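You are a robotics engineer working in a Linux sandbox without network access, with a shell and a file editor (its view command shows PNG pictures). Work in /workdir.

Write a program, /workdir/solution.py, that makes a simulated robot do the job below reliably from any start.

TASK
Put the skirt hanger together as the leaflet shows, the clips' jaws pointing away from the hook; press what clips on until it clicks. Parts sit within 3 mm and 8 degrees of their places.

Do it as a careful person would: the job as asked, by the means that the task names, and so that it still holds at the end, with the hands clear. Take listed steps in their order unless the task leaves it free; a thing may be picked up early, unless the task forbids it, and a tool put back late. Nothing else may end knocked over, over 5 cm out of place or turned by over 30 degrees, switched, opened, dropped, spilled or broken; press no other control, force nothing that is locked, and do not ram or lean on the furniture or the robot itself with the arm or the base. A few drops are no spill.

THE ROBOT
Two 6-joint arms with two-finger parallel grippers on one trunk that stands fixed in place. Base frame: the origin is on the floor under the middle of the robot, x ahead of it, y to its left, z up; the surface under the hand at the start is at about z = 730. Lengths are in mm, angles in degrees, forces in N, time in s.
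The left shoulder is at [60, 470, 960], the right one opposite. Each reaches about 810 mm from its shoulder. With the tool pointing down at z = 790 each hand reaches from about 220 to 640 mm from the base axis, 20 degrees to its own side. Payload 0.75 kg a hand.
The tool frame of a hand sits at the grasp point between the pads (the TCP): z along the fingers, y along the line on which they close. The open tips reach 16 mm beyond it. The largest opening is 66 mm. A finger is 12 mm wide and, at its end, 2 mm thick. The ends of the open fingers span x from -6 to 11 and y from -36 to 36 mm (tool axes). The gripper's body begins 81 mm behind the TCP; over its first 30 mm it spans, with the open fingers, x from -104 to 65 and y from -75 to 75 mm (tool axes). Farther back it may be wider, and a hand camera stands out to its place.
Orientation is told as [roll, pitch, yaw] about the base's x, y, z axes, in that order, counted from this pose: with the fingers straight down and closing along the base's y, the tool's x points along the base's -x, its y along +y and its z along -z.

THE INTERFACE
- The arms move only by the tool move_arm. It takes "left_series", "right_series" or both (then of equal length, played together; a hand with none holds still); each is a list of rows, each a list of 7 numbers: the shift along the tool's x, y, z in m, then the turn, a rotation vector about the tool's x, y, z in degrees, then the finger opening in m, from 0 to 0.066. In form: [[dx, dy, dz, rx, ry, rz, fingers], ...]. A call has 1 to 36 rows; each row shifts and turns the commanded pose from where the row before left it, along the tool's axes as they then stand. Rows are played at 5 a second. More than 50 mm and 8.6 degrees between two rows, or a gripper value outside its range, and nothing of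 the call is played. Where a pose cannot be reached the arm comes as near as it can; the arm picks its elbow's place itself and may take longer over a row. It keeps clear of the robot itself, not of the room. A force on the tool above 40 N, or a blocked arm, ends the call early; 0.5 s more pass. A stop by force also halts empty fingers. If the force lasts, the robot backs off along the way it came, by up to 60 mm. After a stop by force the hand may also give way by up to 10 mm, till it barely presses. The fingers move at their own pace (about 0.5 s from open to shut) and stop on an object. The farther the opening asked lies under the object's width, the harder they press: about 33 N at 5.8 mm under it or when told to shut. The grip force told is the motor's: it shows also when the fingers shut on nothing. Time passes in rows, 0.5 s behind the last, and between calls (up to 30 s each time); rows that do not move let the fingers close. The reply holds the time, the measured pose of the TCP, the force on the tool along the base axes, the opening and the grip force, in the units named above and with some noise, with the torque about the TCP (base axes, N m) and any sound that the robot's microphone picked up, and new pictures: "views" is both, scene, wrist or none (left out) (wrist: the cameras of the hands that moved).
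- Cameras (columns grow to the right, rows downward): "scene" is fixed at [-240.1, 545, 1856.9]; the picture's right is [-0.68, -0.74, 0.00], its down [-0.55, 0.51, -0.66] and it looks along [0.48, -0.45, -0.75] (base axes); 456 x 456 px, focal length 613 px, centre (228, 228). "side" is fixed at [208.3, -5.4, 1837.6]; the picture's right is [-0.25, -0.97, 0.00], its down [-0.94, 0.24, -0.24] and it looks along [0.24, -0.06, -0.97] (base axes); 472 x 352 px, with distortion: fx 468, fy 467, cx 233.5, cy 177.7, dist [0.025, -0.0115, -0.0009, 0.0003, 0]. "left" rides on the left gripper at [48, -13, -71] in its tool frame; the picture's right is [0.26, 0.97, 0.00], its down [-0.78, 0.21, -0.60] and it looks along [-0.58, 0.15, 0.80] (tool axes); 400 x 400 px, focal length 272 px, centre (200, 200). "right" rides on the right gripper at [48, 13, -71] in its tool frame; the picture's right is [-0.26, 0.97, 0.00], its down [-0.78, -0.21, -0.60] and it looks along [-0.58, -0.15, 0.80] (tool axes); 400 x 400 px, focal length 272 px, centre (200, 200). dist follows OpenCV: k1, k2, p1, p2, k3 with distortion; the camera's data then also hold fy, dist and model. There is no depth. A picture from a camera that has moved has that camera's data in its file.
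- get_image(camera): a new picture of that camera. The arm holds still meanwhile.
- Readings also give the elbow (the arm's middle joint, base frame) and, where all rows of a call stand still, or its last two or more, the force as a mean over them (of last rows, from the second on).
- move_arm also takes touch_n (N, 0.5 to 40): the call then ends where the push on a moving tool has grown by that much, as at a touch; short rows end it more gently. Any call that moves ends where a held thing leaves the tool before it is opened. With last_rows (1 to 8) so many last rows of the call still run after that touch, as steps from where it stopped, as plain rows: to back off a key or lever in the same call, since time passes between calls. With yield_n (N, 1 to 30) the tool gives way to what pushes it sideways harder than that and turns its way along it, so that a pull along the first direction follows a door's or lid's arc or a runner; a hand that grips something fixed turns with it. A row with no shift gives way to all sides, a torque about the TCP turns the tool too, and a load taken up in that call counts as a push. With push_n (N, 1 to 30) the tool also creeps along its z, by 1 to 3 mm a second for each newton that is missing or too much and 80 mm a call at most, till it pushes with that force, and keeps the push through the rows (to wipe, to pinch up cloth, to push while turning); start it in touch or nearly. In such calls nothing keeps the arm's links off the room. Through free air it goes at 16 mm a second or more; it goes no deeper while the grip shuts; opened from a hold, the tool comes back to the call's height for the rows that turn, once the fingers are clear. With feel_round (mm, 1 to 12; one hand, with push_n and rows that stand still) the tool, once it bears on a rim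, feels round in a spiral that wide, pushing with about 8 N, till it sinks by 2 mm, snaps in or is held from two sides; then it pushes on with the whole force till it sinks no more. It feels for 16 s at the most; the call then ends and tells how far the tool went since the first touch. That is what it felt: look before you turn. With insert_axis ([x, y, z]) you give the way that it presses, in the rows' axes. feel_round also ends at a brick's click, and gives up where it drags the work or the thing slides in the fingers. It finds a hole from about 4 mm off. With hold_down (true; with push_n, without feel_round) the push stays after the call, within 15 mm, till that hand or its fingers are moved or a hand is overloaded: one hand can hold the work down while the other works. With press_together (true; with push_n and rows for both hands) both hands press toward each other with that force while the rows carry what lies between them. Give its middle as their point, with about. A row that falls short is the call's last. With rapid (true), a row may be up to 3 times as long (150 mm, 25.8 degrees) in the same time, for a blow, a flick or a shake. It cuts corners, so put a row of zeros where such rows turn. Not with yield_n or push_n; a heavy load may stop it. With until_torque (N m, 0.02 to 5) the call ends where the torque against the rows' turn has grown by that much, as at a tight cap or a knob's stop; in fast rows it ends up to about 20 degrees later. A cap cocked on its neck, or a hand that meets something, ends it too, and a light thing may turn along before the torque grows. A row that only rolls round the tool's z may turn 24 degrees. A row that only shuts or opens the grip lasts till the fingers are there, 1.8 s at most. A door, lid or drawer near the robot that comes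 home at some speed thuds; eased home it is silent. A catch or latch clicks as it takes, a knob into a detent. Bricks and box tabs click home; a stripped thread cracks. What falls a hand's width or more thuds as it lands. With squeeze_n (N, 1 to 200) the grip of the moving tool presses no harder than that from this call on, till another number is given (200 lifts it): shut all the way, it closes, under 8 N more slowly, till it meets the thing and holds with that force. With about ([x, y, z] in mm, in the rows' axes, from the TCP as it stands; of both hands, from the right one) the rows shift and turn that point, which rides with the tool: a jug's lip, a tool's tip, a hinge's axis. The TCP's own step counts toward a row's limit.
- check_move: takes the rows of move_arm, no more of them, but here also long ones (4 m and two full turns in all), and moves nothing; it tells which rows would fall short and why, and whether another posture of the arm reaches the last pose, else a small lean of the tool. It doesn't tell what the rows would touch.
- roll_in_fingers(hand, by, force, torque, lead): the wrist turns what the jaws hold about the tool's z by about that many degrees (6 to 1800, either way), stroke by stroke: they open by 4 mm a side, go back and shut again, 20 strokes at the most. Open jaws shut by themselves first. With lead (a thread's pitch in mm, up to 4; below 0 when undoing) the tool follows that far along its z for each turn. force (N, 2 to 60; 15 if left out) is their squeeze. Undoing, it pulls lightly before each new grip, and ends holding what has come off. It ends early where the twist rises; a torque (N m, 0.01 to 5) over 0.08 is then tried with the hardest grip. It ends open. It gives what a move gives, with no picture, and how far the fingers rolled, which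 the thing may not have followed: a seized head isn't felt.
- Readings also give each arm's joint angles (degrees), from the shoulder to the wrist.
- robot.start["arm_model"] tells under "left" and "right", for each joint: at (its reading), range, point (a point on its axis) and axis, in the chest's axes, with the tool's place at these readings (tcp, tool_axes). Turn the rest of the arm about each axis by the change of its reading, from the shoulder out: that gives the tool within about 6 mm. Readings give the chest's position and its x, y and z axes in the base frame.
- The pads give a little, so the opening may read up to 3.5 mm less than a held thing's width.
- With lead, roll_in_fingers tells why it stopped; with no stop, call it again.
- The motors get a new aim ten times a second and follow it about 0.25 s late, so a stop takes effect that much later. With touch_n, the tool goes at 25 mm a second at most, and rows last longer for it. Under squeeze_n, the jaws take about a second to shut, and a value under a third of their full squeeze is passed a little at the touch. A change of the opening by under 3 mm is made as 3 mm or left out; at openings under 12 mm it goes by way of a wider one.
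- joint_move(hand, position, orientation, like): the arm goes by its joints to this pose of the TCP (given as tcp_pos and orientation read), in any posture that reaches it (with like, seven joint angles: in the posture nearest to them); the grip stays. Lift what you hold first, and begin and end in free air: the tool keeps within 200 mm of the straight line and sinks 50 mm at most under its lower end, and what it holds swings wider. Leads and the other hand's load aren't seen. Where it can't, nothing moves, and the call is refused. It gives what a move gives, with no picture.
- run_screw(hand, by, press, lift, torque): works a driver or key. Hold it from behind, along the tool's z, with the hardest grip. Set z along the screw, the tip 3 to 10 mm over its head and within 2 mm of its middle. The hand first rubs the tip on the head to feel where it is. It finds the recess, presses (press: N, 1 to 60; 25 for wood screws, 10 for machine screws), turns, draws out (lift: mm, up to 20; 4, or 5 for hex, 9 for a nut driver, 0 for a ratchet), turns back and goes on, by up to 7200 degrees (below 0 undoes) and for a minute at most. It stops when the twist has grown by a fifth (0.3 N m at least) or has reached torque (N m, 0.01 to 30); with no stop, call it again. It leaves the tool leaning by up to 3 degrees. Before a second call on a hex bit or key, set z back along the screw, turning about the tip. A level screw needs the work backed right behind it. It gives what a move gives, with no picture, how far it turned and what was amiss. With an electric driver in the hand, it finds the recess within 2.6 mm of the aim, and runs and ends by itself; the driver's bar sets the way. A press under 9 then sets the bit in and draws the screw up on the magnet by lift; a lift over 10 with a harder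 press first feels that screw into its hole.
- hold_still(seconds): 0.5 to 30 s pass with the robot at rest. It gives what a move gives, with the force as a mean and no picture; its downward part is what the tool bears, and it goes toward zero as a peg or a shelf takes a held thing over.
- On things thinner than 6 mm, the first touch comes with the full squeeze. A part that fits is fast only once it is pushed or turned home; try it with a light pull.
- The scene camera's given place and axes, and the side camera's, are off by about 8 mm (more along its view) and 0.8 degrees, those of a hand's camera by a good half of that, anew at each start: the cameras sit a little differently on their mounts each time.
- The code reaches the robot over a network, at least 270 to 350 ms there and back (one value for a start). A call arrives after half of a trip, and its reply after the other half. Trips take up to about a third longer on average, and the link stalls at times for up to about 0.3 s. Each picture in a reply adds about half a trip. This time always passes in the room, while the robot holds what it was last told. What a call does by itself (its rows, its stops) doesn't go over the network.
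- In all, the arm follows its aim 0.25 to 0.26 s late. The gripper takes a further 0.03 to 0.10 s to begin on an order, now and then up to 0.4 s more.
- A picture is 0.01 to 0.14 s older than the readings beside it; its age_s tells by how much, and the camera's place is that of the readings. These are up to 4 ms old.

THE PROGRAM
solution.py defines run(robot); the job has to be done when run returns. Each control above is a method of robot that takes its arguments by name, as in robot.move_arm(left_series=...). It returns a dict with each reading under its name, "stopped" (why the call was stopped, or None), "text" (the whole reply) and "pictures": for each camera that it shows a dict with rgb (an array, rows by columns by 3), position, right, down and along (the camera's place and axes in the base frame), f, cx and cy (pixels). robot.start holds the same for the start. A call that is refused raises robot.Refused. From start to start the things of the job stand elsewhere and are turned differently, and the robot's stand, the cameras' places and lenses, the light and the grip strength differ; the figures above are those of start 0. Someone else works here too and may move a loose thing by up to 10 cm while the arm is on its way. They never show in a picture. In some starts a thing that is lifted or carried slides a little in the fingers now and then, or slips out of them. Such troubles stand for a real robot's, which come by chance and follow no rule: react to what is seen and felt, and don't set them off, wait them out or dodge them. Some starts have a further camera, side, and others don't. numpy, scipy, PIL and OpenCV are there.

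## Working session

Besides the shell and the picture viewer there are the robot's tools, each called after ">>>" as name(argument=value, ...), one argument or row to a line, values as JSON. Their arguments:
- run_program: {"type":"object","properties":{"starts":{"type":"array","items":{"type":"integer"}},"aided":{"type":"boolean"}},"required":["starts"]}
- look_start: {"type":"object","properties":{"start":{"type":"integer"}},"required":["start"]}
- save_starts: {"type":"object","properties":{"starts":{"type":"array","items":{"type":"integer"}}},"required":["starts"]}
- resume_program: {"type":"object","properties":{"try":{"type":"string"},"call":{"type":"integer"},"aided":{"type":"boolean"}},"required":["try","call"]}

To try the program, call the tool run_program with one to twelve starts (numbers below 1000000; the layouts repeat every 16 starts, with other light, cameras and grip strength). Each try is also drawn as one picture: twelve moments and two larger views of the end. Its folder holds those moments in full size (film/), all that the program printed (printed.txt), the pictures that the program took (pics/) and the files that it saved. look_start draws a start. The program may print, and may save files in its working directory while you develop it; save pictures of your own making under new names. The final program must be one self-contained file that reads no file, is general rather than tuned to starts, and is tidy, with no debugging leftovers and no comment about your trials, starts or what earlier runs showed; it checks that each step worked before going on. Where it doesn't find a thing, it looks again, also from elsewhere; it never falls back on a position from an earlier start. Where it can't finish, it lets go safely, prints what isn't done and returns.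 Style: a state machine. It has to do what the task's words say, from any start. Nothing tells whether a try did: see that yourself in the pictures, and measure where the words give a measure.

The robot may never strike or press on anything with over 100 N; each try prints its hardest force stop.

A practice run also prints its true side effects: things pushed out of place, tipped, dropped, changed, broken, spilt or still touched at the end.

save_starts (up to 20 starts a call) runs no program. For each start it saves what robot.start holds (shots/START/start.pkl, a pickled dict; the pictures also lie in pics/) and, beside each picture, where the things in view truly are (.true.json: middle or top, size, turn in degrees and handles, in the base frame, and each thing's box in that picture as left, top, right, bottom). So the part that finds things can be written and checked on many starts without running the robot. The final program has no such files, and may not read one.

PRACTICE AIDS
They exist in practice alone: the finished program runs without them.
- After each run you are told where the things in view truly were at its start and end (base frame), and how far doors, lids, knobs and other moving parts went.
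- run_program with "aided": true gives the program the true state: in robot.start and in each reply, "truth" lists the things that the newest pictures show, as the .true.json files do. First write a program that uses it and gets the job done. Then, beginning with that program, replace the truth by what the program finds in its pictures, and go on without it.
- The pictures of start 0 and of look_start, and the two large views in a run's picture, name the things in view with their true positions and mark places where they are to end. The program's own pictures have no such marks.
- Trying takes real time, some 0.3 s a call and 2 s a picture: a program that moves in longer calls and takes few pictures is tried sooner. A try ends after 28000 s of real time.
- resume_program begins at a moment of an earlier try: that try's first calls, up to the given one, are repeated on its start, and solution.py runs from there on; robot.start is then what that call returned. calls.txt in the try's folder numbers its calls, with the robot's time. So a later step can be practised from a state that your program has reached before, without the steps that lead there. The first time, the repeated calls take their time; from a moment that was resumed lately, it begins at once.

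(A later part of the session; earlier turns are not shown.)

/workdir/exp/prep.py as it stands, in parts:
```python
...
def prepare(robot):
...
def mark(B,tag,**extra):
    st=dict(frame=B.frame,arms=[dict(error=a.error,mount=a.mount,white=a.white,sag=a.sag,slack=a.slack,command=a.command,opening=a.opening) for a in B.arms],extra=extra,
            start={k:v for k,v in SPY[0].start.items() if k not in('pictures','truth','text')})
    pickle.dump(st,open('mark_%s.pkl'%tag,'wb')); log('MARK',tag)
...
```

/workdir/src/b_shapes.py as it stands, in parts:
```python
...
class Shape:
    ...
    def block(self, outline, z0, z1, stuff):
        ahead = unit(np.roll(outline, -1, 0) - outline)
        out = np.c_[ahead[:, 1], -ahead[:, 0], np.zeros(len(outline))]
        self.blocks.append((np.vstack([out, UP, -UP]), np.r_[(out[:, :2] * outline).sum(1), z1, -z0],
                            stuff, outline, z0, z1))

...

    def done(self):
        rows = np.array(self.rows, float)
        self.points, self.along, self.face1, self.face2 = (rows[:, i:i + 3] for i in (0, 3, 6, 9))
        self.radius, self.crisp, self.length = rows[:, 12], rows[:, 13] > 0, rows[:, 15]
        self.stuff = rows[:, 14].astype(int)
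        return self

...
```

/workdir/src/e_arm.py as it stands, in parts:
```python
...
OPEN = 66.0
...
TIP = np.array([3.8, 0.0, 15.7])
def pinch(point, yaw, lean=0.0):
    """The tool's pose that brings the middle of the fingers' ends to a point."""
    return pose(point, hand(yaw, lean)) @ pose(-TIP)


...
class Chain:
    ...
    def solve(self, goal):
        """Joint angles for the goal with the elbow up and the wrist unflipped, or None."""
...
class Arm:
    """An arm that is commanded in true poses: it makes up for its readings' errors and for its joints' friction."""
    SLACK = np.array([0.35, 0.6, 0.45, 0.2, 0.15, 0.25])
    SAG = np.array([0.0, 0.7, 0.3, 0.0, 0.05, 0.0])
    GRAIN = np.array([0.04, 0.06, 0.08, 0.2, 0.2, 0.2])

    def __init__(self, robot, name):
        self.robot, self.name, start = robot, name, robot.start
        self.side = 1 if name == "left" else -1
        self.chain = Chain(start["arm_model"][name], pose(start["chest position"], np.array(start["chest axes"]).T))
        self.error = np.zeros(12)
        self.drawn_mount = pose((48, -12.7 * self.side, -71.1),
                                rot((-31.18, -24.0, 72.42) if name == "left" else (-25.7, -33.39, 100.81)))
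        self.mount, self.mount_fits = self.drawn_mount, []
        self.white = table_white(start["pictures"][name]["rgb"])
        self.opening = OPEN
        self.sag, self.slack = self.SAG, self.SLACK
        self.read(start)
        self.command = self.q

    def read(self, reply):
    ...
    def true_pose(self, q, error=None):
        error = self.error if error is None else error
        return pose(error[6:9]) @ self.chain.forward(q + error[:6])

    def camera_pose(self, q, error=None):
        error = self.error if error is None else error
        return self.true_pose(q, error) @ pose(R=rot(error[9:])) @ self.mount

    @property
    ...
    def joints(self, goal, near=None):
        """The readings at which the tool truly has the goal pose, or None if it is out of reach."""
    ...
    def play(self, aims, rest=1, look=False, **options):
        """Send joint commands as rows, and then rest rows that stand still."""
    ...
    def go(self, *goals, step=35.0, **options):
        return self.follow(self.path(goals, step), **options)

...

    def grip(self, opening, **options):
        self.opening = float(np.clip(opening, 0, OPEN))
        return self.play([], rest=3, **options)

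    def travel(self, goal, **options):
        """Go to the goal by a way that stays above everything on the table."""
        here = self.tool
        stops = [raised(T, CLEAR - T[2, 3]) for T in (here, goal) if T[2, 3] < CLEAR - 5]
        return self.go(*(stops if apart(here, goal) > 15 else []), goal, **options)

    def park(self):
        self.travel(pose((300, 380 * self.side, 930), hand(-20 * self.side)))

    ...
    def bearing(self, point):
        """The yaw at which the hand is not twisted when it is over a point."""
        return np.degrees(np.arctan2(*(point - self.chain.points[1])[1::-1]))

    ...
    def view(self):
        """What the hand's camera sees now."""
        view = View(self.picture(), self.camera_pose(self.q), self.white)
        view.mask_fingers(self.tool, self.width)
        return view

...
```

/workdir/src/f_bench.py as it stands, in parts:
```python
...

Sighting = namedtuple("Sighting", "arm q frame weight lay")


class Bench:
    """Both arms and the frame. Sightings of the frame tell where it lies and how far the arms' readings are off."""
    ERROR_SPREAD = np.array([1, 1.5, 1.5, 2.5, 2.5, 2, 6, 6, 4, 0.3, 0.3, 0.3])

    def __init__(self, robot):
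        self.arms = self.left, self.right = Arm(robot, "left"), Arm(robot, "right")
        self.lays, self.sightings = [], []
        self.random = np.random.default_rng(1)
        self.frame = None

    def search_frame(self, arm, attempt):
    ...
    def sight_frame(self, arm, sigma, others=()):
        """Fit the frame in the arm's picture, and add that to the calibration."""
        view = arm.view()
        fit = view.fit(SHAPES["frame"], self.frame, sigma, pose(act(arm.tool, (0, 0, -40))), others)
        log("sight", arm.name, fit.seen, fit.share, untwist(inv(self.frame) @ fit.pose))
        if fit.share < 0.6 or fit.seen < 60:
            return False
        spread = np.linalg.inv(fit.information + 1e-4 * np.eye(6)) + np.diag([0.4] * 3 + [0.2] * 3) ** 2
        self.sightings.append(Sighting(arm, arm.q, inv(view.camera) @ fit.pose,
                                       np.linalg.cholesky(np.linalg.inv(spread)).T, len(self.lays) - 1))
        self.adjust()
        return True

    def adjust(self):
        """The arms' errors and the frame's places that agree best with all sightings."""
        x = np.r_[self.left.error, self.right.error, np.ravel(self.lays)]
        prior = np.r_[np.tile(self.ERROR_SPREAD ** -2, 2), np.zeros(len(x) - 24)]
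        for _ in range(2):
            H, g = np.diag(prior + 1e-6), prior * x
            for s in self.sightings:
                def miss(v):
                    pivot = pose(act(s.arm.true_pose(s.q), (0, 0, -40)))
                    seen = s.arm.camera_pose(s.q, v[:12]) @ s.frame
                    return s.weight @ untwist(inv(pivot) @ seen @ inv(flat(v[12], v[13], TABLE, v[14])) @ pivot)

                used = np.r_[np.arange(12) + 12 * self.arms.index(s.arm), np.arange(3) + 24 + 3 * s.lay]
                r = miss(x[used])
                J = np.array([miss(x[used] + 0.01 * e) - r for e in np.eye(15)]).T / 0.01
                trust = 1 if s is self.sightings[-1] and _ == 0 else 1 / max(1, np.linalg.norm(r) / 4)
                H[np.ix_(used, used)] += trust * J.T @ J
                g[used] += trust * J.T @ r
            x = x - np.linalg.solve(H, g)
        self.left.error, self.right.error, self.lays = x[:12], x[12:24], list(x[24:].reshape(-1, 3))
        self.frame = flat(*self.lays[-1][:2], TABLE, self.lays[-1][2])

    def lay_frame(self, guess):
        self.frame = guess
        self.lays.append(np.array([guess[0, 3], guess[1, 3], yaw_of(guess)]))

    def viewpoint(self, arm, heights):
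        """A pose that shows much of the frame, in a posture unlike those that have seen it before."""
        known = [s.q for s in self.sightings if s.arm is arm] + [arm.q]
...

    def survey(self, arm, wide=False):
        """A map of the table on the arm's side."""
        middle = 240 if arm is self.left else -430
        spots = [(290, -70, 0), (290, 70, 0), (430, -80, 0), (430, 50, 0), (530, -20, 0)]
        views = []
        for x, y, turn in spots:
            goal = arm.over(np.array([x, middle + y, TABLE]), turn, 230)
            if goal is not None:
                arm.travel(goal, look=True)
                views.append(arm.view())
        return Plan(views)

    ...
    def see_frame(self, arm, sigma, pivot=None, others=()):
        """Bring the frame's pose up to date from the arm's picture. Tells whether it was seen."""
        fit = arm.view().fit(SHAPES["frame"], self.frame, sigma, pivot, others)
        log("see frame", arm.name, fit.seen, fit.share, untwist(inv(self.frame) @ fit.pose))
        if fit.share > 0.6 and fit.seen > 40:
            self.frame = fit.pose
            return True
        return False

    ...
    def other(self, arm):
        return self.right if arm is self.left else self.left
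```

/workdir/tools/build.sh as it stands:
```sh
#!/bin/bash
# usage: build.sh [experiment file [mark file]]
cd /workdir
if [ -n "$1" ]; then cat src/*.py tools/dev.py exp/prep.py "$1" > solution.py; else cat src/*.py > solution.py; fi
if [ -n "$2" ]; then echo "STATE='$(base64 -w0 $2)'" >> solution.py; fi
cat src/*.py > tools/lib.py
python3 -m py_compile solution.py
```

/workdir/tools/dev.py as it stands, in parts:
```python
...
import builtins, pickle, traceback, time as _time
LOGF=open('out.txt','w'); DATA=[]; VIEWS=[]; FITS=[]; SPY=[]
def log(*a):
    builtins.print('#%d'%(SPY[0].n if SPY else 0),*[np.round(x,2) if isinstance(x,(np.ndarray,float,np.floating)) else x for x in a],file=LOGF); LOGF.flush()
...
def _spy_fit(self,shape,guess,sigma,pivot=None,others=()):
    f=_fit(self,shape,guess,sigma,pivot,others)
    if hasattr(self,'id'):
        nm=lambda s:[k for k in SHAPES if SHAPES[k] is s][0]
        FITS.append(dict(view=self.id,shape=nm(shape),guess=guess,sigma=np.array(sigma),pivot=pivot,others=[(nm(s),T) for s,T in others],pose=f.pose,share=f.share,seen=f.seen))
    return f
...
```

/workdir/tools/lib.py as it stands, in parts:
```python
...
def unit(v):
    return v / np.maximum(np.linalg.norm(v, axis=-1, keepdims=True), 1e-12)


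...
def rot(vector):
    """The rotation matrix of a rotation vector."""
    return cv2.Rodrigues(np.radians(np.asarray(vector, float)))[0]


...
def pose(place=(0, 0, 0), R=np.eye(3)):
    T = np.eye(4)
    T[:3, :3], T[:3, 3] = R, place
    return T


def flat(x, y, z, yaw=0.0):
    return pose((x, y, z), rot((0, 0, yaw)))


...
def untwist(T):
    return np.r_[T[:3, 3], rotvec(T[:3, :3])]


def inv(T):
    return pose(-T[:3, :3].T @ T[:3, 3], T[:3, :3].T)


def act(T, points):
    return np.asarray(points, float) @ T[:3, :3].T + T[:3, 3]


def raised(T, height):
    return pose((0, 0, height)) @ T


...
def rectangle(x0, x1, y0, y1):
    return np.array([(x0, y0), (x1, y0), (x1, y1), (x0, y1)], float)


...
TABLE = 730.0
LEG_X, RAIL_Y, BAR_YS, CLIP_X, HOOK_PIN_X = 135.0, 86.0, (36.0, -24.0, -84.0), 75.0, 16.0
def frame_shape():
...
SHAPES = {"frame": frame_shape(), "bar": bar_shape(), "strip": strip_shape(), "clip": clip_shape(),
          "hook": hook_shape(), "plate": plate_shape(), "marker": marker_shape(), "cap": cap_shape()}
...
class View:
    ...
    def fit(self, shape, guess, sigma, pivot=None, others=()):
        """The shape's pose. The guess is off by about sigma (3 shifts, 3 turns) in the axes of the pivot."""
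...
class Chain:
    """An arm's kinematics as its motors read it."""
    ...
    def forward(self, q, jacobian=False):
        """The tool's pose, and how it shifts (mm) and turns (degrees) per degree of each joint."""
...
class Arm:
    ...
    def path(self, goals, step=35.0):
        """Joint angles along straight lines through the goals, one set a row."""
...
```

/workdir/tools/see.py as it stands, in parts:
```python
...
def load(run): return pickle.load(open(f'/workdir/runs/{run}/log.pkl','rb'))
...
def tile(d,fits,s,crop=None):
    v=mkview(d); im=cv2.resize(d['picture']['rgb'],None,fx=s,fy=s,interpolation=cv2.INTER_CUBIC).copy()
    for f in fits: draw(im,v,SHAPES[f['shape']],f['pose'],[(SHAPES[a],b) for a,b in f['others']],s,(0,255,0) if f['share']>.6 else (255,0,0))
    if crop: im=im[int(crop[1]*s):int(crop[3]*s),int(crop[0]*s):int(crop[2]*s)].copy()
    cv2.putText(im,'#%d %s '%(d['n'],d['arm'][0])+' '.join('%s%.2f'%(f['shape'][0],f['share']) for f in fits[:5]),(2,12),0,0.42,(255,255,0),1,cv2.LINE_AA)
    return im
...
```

```bash
cd /workdir && cat runs/020_start2/out.txt | cut -c1-320
```

```text
#7 1.1 B [ 0.06 -0.29 -0.14 -0.34 -0.16 -0.42] C [0.05 0.04 0.06 0.25 0.03 0.27] D [ 0.01 -0.06  0.1   0.07  0.25  0.32] mC [-1.15  0.56 -0.58] mD [0.05 0.56 0.12] lag [-0.   -0.53 -0.14 -0.04 -0.03 -0.05]
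#11 1.1 B [-0.05 -0.47  0.05 -0.04  0.14 -0.16] C [-0.03  0.    0.15  0.01  0.01 -0.06] D [-0.    0.11  0.08  0.03 -0.38  0.02] mC [-0.41 -0.83 -0.72] mD [-1.51 -1.53 -1.32] lag [ 0.25 -0.45 -0.45 -0.03  0.22 -0.11]
#15 1.1 B [-0.2  -0.23 -0.7  -0.19 -0.51 -0.09] C [ 0.09 -0.36  0.73 -0.19  0.79 -0.09] D [ 0.11  0.26  0.56  0.24 -0.3  -0.1 ] mC [-0.61 -0.29 -0.09] mD [-4.81 -2.79 -4.79] lag [ 0.2  -0.34 -0.27  0.25  0.28 -0.07]
#20 1.0 B [-0.28 -0.29 -0.47 -0.25 -0.49 -0.5 ] C [ 0.19  0.03 -0.18 -0.18 -0.3  -0.32] D [ 0.23  0.12 -0.14  0.44 -0.13  0.59] mC [-0.57  0.65  0.42] mD [-1.87  1.75 -0.28] lag [ 0.09 -0.3   0.09  0.35 -0.22 -0.69]
#24 1.0 B [-0.21 -0.2  -0.77 -0.46 -0.72 -0.72] C [-0.07 -0.23  0.55  0.25  0.7   0.26] D [-0.04 -0.03  0.55  0.29  0.12  0.25] mC [-0.65 -0.66 -0.41] mD [-2.55 -2.56 -1.71] lag [ 0.26 -0.22 -0.2   0.1   0.28 -0.35]
#28 1.2 B [-0.28 -0.39 -0.53 -0.36 -0.59 -0.49] C [-0.17  0.11  0.02  0.41  0.15  0.57] D [ 0.1  -0.09  0.22 -0.02  0.27 -0.12] mC [ 0.16 -0.01 -0.77] mD [-0.74  0.09 -0.17] lag [ 0.39 -0.39  0.1  -0.09 -0.18  0.13]
#33 1.1 B [-0.09 -0.24 -0.16 -0.29 -0.21 -0.09] C [-0.07  0.08 -0.05 -0.15  0.06 -0.04] D [ 0.01  0.14  0.06  0.28 -0.19 -0.12] mC [ 0.28  0.01 -0.54] mD [-0.12 -1.59 -1.64] lag [ 0.23 -0.32 -0.54 -0.26  0.42  0.01]
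#37 1.1 B [-0.23 -0.18 -0.38 -0.55 -0.21 -0.46] C [-0.1   0.08 -0.11 -0.05 -0.15 -0.13] D [-0.03  0.   -0.08 -0.05 -0.21 -0.06] mC [ 0.57 -0.67 -0.3 ] mD [-0.03 -0.37  0.3 ] lag [ 0.35 -0.54 -0.06 -0.44 -0.19  0.47]
#41 1.1 B [-0.16 -0.08 -0.46 -0.41 -0.39 -0.23] C [-0.07  0.05 -0.14  0.16  0.04 -0.2 ] D [ 0.06  0.08  0.01  0.12 -0.28 -0.17] mC [1.39 0.01 0.39] mD [-0.81 -0.89 -0.81] lag [ 0.27 -0.54 -0.   -0.11 -0.09  0.3 ]
#46 1.1 B [-0.35 -0.14  0.09 -0.34  0.4  -0.31] C [-0.01  0.13  0.14  0.06 -0.04 -0.24] D [-0.01 -0.01  0.09  0.18 -0.35  0.36] mC [-1.56 -0.38 -1.24] mD [-1.76 -0.68 -0.24] lag [-0.27 -0.38 -0.14 -0.06 -0.05  0.43]
#50 1.1 B [-0.27 -0.11  0.13 -0.4   0.28 -0.34] C [-0.15 -0.04  0.26  0.25  0.49  0.05] D [-0.01 -0.03  0.15  0.22 -0.22  0.08] mC [-0.18  0.32 -0.58] mD [-1.68 -0.78 -0.28] lag [-0.36 -0.22 -0.14 -0.01  0.29  0.24]
#54 1.1 B [-0.1  -0.19  0.28 -0.68  0.49 -0.73] C [-0.09  0.15  0.28  0.3  -0.12  0.13] D [-0.01 -0.1   0.26  0.03 -0.26  0.13] mC [-2.88 -0.73 -1.81] mD [-2.48 -0.53 -0.21] lag [-0.13 -0.34 -0.3  -0.26 -0.08  0.48]
#54 RMS [1.15 0.51 0.79 2.01 1.44 1.62] [-0.47 -0.17 -0.52 -1.53 -0.78 -0.92] 79.4
#76 [[ 0.01  0.02  0.02  0.02  0.03  0.02  0.02  0.02  0.06  0.07  0.08  0.08  0.08  0.08  0.06  0.06  0.06  0.06  0.07  0.08]
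 [ 0.15  0.19  0.21  0.25  0.31  0.27  0.27  0.28  0.27  0.29  0.31  0.31  0.32  0.33  0.36  0.37  0.39  0.39  0.41  0.39]
 [-0.11 -0.19 -0.24 -0.31 -0.46 -0.4  -0.38 -0.37 -0.34 -0.37 -0.39 -0.39 -0.42 -0.41 -0.42 -0.45 -0.5  -0.5  -0.52 -0.52]
 [ 0.    0.    0.    0.    0.    0.05  0.05  0.05 -0.02 -0.02 -0.02 -0.02 -0.02 -0.02  0.01  0.01  0.01  0.01  0.01  0.07]
 [-0.04 -0.    0.03  0.06  0.15 -0.23 -0.25 -0.26 -0.21 -0.2  -0.2  -0.2  -0.19 -0.2   0.06  0.09  0.11  0.11  0.12 -0.08]
 [ 0.01  0.02  0.02  0.02  0.03  0.29  0.3   0.3   0.67  0.68  0.69  0.69  0.69  0.69  0.85  0.86  0.86  0.86  0.87  1.04]]
#96 [[ 0.01  0.01  0.01  0.01 -0.03 -0.03 -0.03 -0.02  0.    0.   -0.03 -0.02 -0.02 -0.02 -0.02 -0.02 -0.02 -0.03 -0.03 -0.02]
 [ 0.03  0.04  0.03  0.04  0.09  0.11  0.12  0.11  0.15  0.16  0.2   0.27  0.28  0.29  0.43  0.44  0.45  0.47  0.48  0.61]
 [-0.05 -0.05  0.01  0.01 -0.06 -0.05 -0.05 -0.02  0.05  0.05 -0.01  0.03  0.04  0.04 -0.05 -0.05 -0.01  0.02  0.03 -0.04]
 [-0.02 -0.02 -0.02 -0.02  0.06  0.06  0.06  0.06 -0.03 -0.03  0.06  0.05  0.05  0.05  0.05  0.05  0.05  0.05  0.05  0.05]
 [-0.12 -0.13 -0.18 -0.19 -0.25 -0.27 -0.29 -0.31 -0.48 -0.49 -0.41 -0.52 -0.54 -0.55 -0.6  -0.61 -0.65 -0.71 -0.73 -0.78]
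 [ 0.01  0.11  0.12  0.12  0.04  0.04  0.04  0.05  0.12  0.12  0.04  0.05  0.05  0.05  0.06  0.06  0.05  0.04  0.04  0.06]]
```

```bash
cd /workdir
cat > /tmp/k.py <<'E'
import sys; sys.path.insert(0,'/workdir/tools')
from see import *
st=pickle.load(open('/workdir/shots/2/start.pkl','rb'))
ch=Chain(st['arm_model']['right'],pose(st['chest position'],np.array(st['chest axes']).T))
calls,D,V,F=load('015_start2')
X=[];Y=[]
for d in D:
    r=calls[d['n']][2]; T,J=ch.forward(d['q'],True)
    w=np.r_[r['right_ft_force'],r['right_moment']]
    tau=(np.degrees(J[:3])/1000).T@w[:3]+J[3:].T@w[3:]
    X.append(d['command']-d['q']); Y.append(tau)
X=np.array(X);Y=np.array(Y)
for j in range(6):
    p=np.polyfit(Y[:,j],X[:,j],1); print(j,'deg/Nm',p[0],'K',1/p[0],'offset',p[1],'res',np.std(X[:,j]-np.polyval(p,Y[:,j])),'tau range',Y[:,j].min(),Y[:,j].max())
print(np.c_[X,Y][:30])
E
python3 /tmp/k.py
```

```text
0 deg/Nm -0.4706337317652946 K -2.1247945748578445 offset -0.11850111317618685 res 0.19428277933898253 tau range -0.6590505300086659 0.372659973758197
1 deg/Nm -0.2572143520956483 K -3.887807938602655 offset -0.9569141283744983 res 0.7567835252435585 tau range -6.661589655078476 2.335289909313907
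2 deg/Nm -0.19865235620944902 K -5.0339196528112184 offset -0.7463484298419547 res 0.31455631954697094 tau range -2.796323841763109 3.25642028867925
3 deg/Nm -0.08213871248315759 K -12.174527330277407 offset 0.04122380737783135 res 0.11718757680605728 tau range -0.16938979188241438 0.18335044947207185
4 deg/Nm -0.021450484523692734 K -46.61899356611123 offset 0.07580193168918906 res 0.3140474930876898 tau range -2.044454027935435 2.111104690928295
5 deg/Nm -2.3705086767396497 K -0.4218503858738792 offset 0.047702186172606804 res 0.16690347317334092 tau range -0.09334423122630978 0.08155892287920628
[[ 0.11 -0.46 -0.3   0.04  0.12 -0.14 -0.21 -1.12 -0.99 -0.09 -0.27 -0.  ]
 [-0.29 -0.51 -1.31 -0.05  0.11  0.15  0.01  1.17  2.5  -0.03  1.53  0.01]
 [-0.27 -1.95 -1.06  0.05 -0.14  0.41 -0.14  2.34  1.39 -0.01  0.14 -0.01]
 [-0.26 -2.09  0.28 -0.11 -0.43  0.42 -0.07  0.77 -1.23 -0.15 -1.29 -0.09]
 [-0.24 -2.13  0.17 -0.15 -0.15  0.17  0.22  0.51 -1.9   0.08 -1.66 -0.04]
 [-0.26 -2.09 -0.04  0.12 -0.05  0.1   0.31  0.2  -2.49  0.14 -1.88  0.03]
 [-0.22 -1.86 -1.01  0.09 -0.13 -0.32  0.37  2.07  1.45  0.11  0.3   0.01]
 [ 0.16 -0.5  -0.72 -0.09 -0.2   0.06 -0.27  0.35  2.02 -0.13  1.45  0.02]
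 [ 0.15 -0.48 -0.39 -0.06  0.17  0.44 -0.46 -0.85 -1.2  -0.12 -0.52 -0.04]
 [ 0.08 -0.27 -1.24  0.04  0.16  0.14  0.05  0.58  1.73 -0.    1.11 -0.02]
 [-0.28 -1.97 -1.21 -0.19  0.12  0.07  0.01  2.26  1.06 -0.02 -0.09  0.02]
 [ 0.09 -0.26 -1.41  0.16  0.3   0.1  -0.26  0.64  2.47 -0.15  1.61 -0.07]
 [-0.32 -0.41 -1.09 -0.01 -0.18  0.08  0.16  1.1   2.84  0.03  1.71  0.05]
 [-0.37 -1.8  -0.5   0.12  0.1   0.25 -0.08  0.22 -2.38 -0.1  -1.84 -0.05]
 [-0.28 -0.29 -1.42  0.14  0.27  0.33  0.27  0.76  2.19  0.02  1.44 -0.03]
 [ 0.15 -0.32 -1.51  0.06  0.45  0.24 -0.1   1.33  2.94 -0.09  1.68 -0.03]
 [ 0.15  0.71 -0.06 -0.05 -0.59  0.29 -0.48 -6.66 -2.19 -0.13  0.92 -0.04]
 [ 0.1  -1.94 -0.56  0.    0.66  0.02 -0.27 -0.3  -2.8  -0.1  -2.04 -0.06]
 [-0.38 -0.71 -0.63  0.29 -0.03 -0.3  -0.37  0.97  2.58 -0.16  1.64  0.03]
 [-0.3  -2.15 -0.46  0.03 -0.31 -0.14  0.26  1.2  -0.28  0.13 -0.63  0.02]
 [ 0.09 -1.89 -0.45  0.17  0.11 -0.15 -0.06  0.75 -2.02  0.03 -1.73  0.01]
 [-0.39 -0.38 -0.74  0.02  0.28 -0.02 -0.11 -0.63  0.45  0.07  0.53  0.08]
 [-0.39 -0.54 -1.15 -0.08  0.05 -0.    0.29  0.74  2.11  0.18  1.38  0.06]
 [-0.37 -1.97 -0.44  0.01  0.19 -0.04 -0.02  0.7  -2.13  0.08 -1.81  0.04]
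 [-0.38 -1.72 -0.91  0.1   0.62 -0.1   0.23  0.44 -2.5   0.16 -1.97  0.06]
 [-0.25 -0.47 -0.58  0.28 -0.31 -0.07  0.13 -0.42  0.45  0.01  0.55 -0.01]
 [ 0.2  -2.   -0.27 -0.04  0.19 -0.04 -0.43  0.08 -1.92 -0.16 -1.53  0.01]
 [ 0.13 -0.09 -1.87 -0.02  0.76  0.02 -0.16  0.92  2.13 -0.12  1.35 -0.02]
 [ 0.16 -0.24 -1.54 -0.04  0.43  0.02 -0.07  1.31  2.92 -0.03  1.71  0.06]
 [ 0.07 -1.82 -0.69  0.19  0.27  0.08 -0.66  0.05 -2.53 -0.17 -1.96  0.03]]
```

```bash
cd /workdir && python3 - <<'E'
import cv2,numpy as np
ims=[cv2.resize(cv2.imread('runs/004_start0/pics/'+n),None,fx=2,fy=2,interpolation=cv2.INTER_CUBIC) for n in ('024_right.png','011_left.png')]
cv2.imwrite('v/m.png',np.hstack(ims))
E
ls runs/005_start0/pics | head -50
```

```text
000_left.json
000_left.png
000_right.json
000_right.png
000_scene.json
000_scene.png
000_side.json
000_side.png
002_left.json
002_left.png
004_left.json
004_left.png
005_left.json
005_left.png
006_left.json
006_left.png
008_left.json
008_left.png
009_left.json
009_left.png
011_left.json
011_left.png
012_left.json
012_left.png
015_right.json
015_right.png
017_right.json
017_right.png
018_right.json
018_right.png
020_right.json
020_right.png
021_right.json
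021_right.png
023_right.json
023_right.png
024_right.json
024_right.png
026_right.json
026_right.png
027_right.json
027_right.png
029_right.json
029_right.png
031_right.json
031_right.png
033_right.json
033_right.png
```

View /workdir/v/m.png

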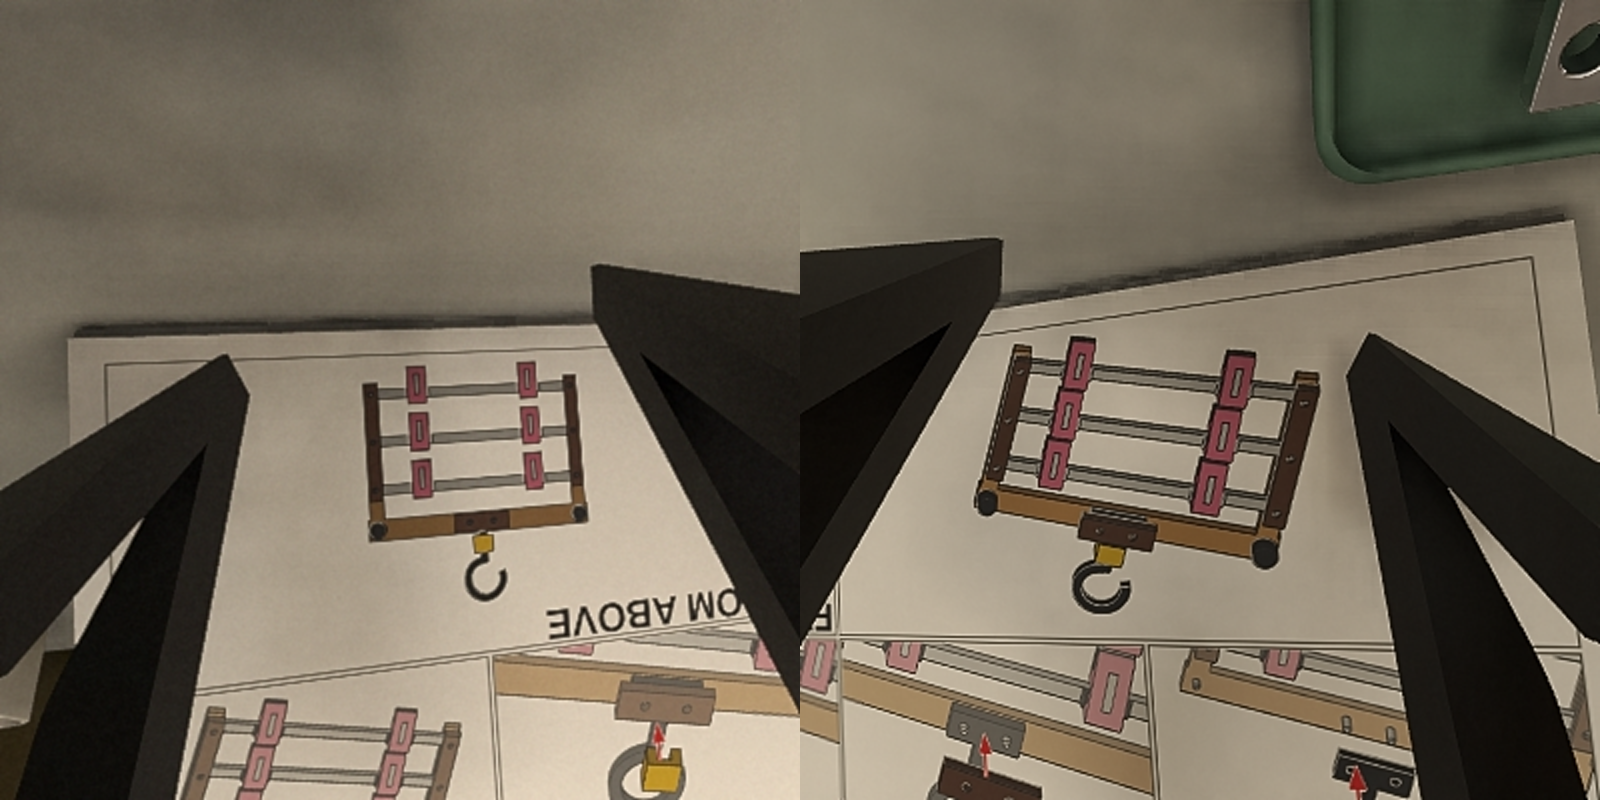

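```bash
cd /workdir && python3 - <<'E'
import cv2,numpy as np
im=cv2.imread('runs/004_start0/pics/024_right.png')
big=cv2.resize(im[170:310,170:310],None,fx=7,fy=7,interpolation=cv2.INTER_CUBIC)
# rough corner points in the 2x picture: caps, strip ends
src=np.array([(378,530),(579,513),(370,383),(569,375)],float)/2-0.25
dst=np.array([(135,86),(-135,86),(135,-98),(-135,-98)],float)
s=2.8; off=np.array([175,215])
P=lambda p:(np.array(p)*(1,-1)+off)*s
Hm=cv2.getPerspectiveTransform(src.astype('f'),np.array([P(p) for p in dst],'f'))
w=cv2.warpPerspective(im,Hm,(980,980),flags=cv2.INTER_CUBIC)
for y in (36,-24,-84,73.5,98.5,110,120,130,140):
    a=P((-40,y)).astype(int);b=P((-25,y)).astype(int); cv2.line(w,tuple(a),tuple(b),(0,255,0),1); cv2.putText(w,str(y),(a[0]-45,a[1]+4),0,.45,(0,255,0))
for x in (-75,75):
  for y in (36,-24,-84):
    cv2.rectangle(w,tuple(P((x-11.8,y-10.5-22.9)).astype(int)),tuple(P((x+11.8,y-10.5+24.4)).astype(int)),(255,255,0),1)
cv2.imwrite('v/m.png',np.hstack([big,w]))
t=np.log(w.astype(float)+6); yel=(t[...,1]-t[...,0]>0.9); ys,xs=np.nonzero(yel[:330]); print(off[1]-ys.max()/s,off[1]-ys.min()/s,xs.min()/s-off[0],xs.max()/s-off[0])
E
```

```text
97.49999999999999 211.42857142857142 -131.78571428571428 10.357142857142861
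```

View /workdir/v/m.png

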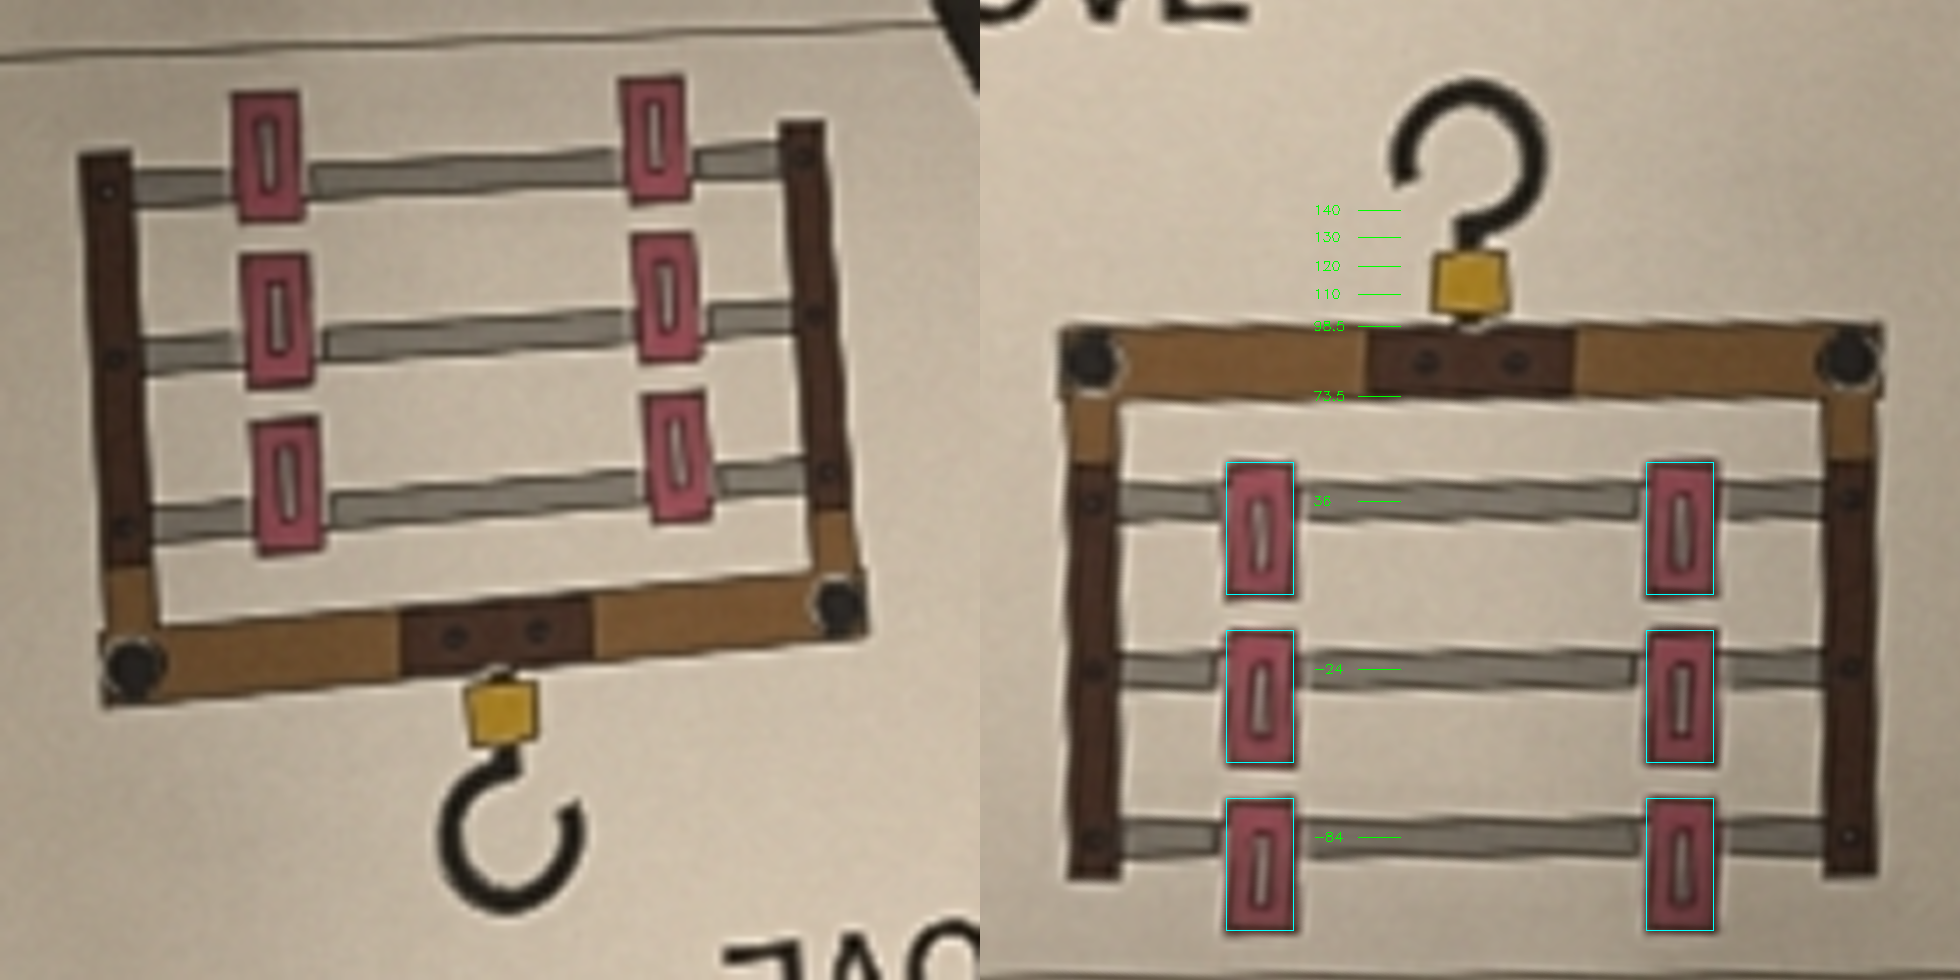

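```bash
cd /workdir && python3 - <<'E'
import cv2,numpy as np,glob
fs=sorted(glob.glob('runs/005_start0/pics/0*_[lr]*.png'))[2:]
print(len(fs))
ims=[cv2.imread(f) for f in fs[:20]]
for f,i in zip(fs,ims): cv2.putText(i,f[-13:],(2,12),0,.45,(0,255,255))
cv2.imwrite('v/m.png',np.vstack([np.hstack(ims[k:k+5]) for k in range(0,20,5)]))
E
```

```text
20
```

View /workdir/v/m.png

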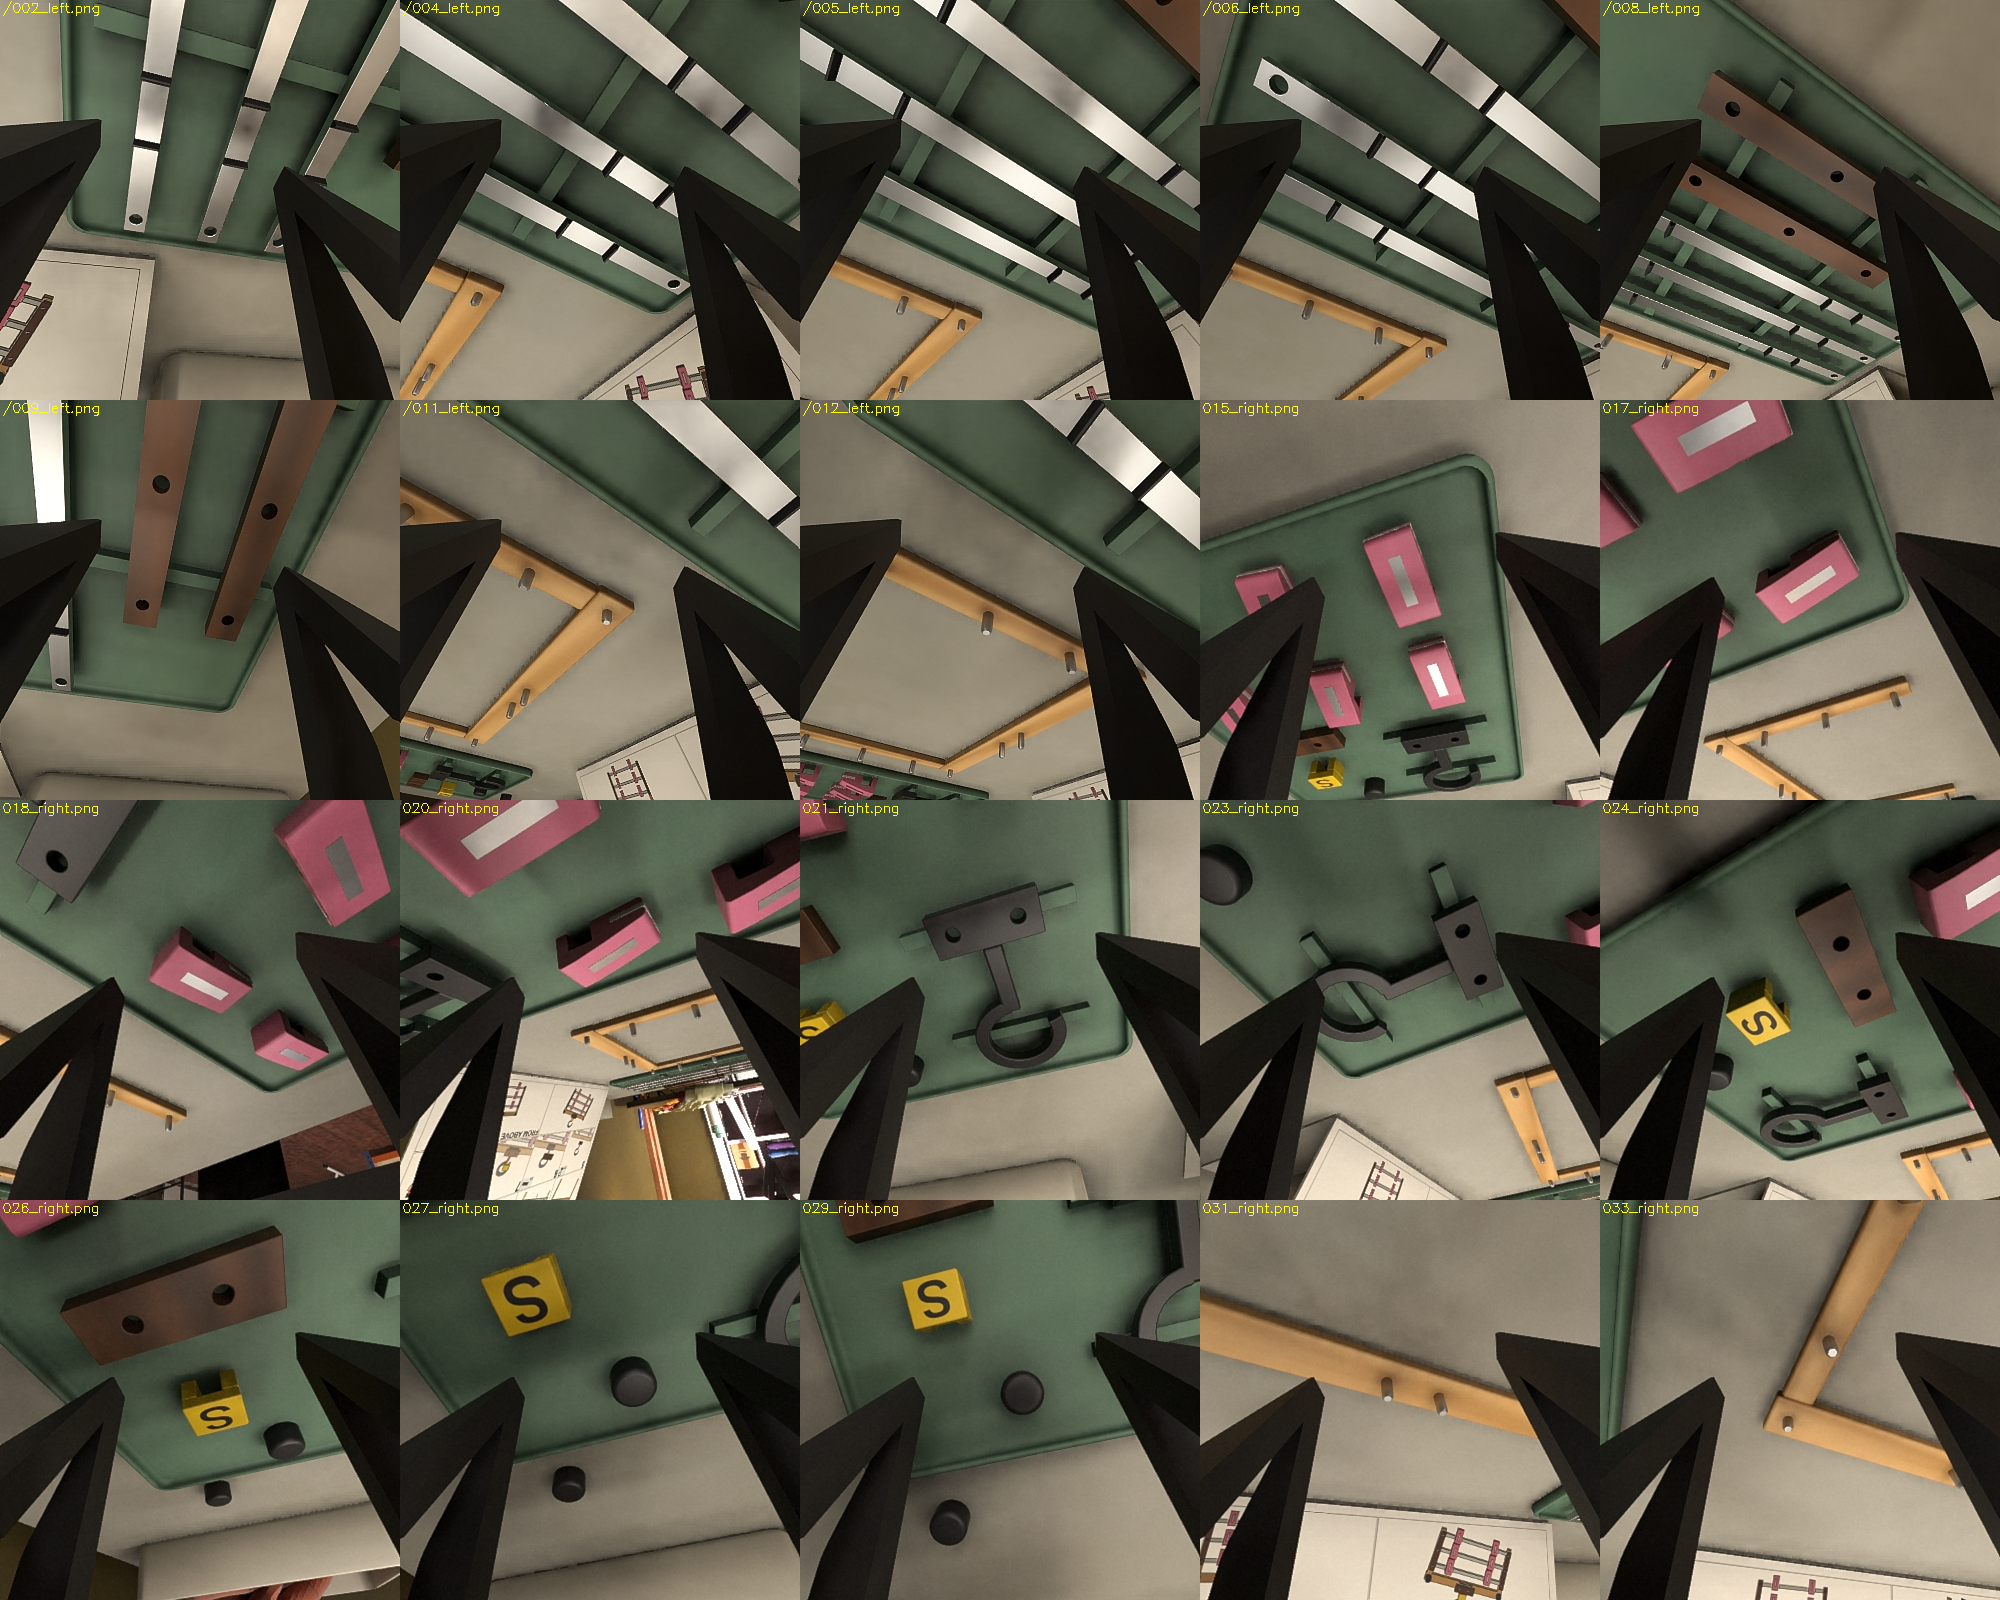

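```bash
cd /workdir && python3 - <<'E'
s=open('src/b_shapes.py').read()
s=s.replace('''    def done(self):
''','''    def add(self, other, T):
        """Take in another shape that lies level at the pose T."""
        rows = np.array(other.rows, float)
        rows[:, :12] = (rows[:, :12].reshape(-1, 3) @ T[:3, :3].T).reshape(-1, 12)
        rows[:, :3] += T[:3, 3]
        self.rows += rows.tolist()
        for _, _, stuff, outline, z0, z1 in other.blocks:
            self.block(outline @ T[:2, :2].T + T[:2, 3], z0 + T[2, 3], z1 + T[2, 3], stuff)
        return self.done()

    def done(self):
''')
open('src/b_shapes.py','w').write(s)

s=open('src/e_arm.py').read()
s=s.replace('''    GRAIN = np.array([0.04, 0.06, 0.08, 0.2, 0.2, 0.2])
''','''    GRAIN = np.array([0.04, 0.06, 0.08, 0.2, 0.2, 0.2])
    STIFFNESS = np.array([0.75, 4.0, 3.4, 0.18, 0.65, 0.18])  # N m per degree
''')
s=s.replace("self.error = np.zeros(12)","self.error = np.zeros(13)")
s=s.replace("        return self.true_pose(q, error) @ pose(R=rot(error[9:])) @ self.mount\n",
"""        slide = unit(self.mount[:3, 3] - TIP) * error[12]
        return self.true_pose(q, error) @ pose(slide, rot(error[9:12])) @ self.mount
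""")
s=s.replace('''    def grip(self, opening, **options):
''','''    def bear_down(self, force):
        """Press straight down by so many newtons more, or less."""
        lever = np.degrees(self.chain.forward(self.q, True)[1][2]) / 1000
        steps = int(abs(force) / 3) + 1
        return self.play([self.command - lever * force / self.STIFFNESS * (k + 1) / steps for k in range(steps)], 2)

    def grip(self, opening, **options):
''')
open('src/e_arm.py','w').write(s)

s=open('src/f_bench.py').read()
s=s.replace("6, 6, 4, 0.3, 0.3, 0.3])","6, 6, 4, 0.3, 0.3, 0.3, 2.5])")
s=s.replace("self.lays, self.sightings = [], []","self.lays, self.sightings, self.touches = [], [], []")
s=s.replace("        self.frame = None\n","        self.frame, self.hanger = None, frame_shape()\n")
s=s.replace('fit = view.fit(SHAPES["frame"], self.frame, sigma, pose(act(arm.tool, (0, 0, -40))), others)','fit = view.fit(self.hanger, self.frame, sigma, pose(act(arm.tool, (0, 0, -40))), others)')
s=s.replace('arm.view().fit(SHAPES["frame"], self.frame','arm.view().fit(self.hanger, self.frame')
old=s[s.index("    def adjust(self):"):s.index("    def lay_frame")]
new='''    def adjust(self):
        """The arms' errors and the frame's places that agree best with all sightings and touches."""
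        def sighting_miss(s, error, lay):
            pivot = pose(act(s.arm.true_pose(s.q), (0, 0, -40)))
            seen = s.arm.camera_pose(s.q, error) @ s.frame
            return s.weight @ untwist(inv(pivot) @ seen @ inv(flat(lay[0], lay[1], TABLE, lay[2])) @ pivot)

        def touch_miss(t, error, lay):
            return (act(t.arm.true_pose(t.q, error), TIP)[2:] - t.height) / 0.2

        n = len(self.ERROR_SPREAD)
        x = np.r_[self.left.error, self.right.error, np.ravel(self.lays)]
        prior = np.r_[np.tile(self.ERROR_SPREAD ** -2, 2), np.zeros(len(x) - 2 * n)]
        records = [(s, sighting_miss) for s in self.sightings] + [(t, touch_miss) for t in self.touches]
        for sweep in range(3):
            H, g = np.diag(prior + 1e-6), prior * x
            for record, miss in records:
                used = np.r_[np.arange(n) + n * self.arms.index(record.arm), np.arange(3) + 2 * n + 3 * record.lay]
                r, *nudged = (miss(record, v[:n], v[n:]) for v in x[used] + 0.01 * np.eye(n + 4, n + 3, -1))
                J = (nudged - r).T / 0.01
                trust = 1 / max(1, np.linalg.norm(r) / 4) if sweep else 1
                H[np.ix_(used, used)] += trust * J.T @ J
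                g[used] += trust * J.T @ r
            x = x - np.linalg.solve(H, g)
        self.left.error, self.right.error, self.lays = x[:n], x[n:2 * n], list(x[2 * n:].reshape(-1, 3))
        self.frame = flat(*self.lays[-1][:2], TABLE, self.lays[-1][2])

'''
s=s.replace(old,new)
s=s.replace('''Sighting = namedtuple("Sighting", "arm q frame weight lay")
''','''Sighting = namedtuple("Sighting", "arm q frame weight lay")
Touch = namedtuple("Touch", "arm q height lay")
''')
s=s.replace('''    def survey(self''','''    def sound(self, arm, point):
        """Touch a level place with the shut fingers, and add its height to the calibration."""
        goal = pinch(point, arm.bearing(point))
        arm.opening = 0
        arm.travel(raised(goal, 12))
        arm.go(raised(goal, -7), step=2, free=False)
        miss = act(arm.tool, TIP)[2] - point[2]
        log("sound", arm.name, point, miss, arm.force)
        q = arm.q
        arm.go(raised(goal, 30), free=False)
        arm.opening = OPEN
        return q, miss

    def survey(self''')
open('src/f_bench.py','w').write(s)

s=open('tools/dev.py').read()
s=s.replace("""nm=lambda s:[k for k in SHAPES if SHAPES[k] is s][0]""","""nm=lambda s:([k for k in SHAPES if SHAPES[k] is s]+['hanger%d'%PLACED[0]])[0]""")
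s=s.replace("LOGF=open","PLACED=[0]; LOGF=open")
open('tools/dev.py','w').write(s)
E
cat > exp/e15.py <<'E'
def body(robot):
    B,loose=prepare(robot); L,R=B.arms
    mark(B,'a',loose=loose,sightings=[(s.arm.name,)+tuple(s[1:]) for s in B.sightings],lays=B.lays)
    log('errors',L.error,R.error)
    rail=lambda x:act(B.frame,(x,RAIL_Y,7.8))
    tab=lambda x,y:act(B.frame,(x,y,0))
    c=np.mean([T[:3,3] for T in loose['clip']],0)
    for p in (rail(70),tab(70,-55),tab(-70,0),tab(-100,-55),np.array([250,-400,730.]),np.array([480,-258+(c[1]+395),730.])):
        B.sound(R,p)
    R.park()
    for p in (tab(-110,0),tab(-100,-55),tab(-70,0),np.array([240,150,730.]),np.array([450,110+(c[1]+395),730.])):
        if L.joints(pinch(p,L.bearing(p))) is not None: B.sound(L,p)
E
tools/build.sh exp/e15.py
```

```text
(no output)
```

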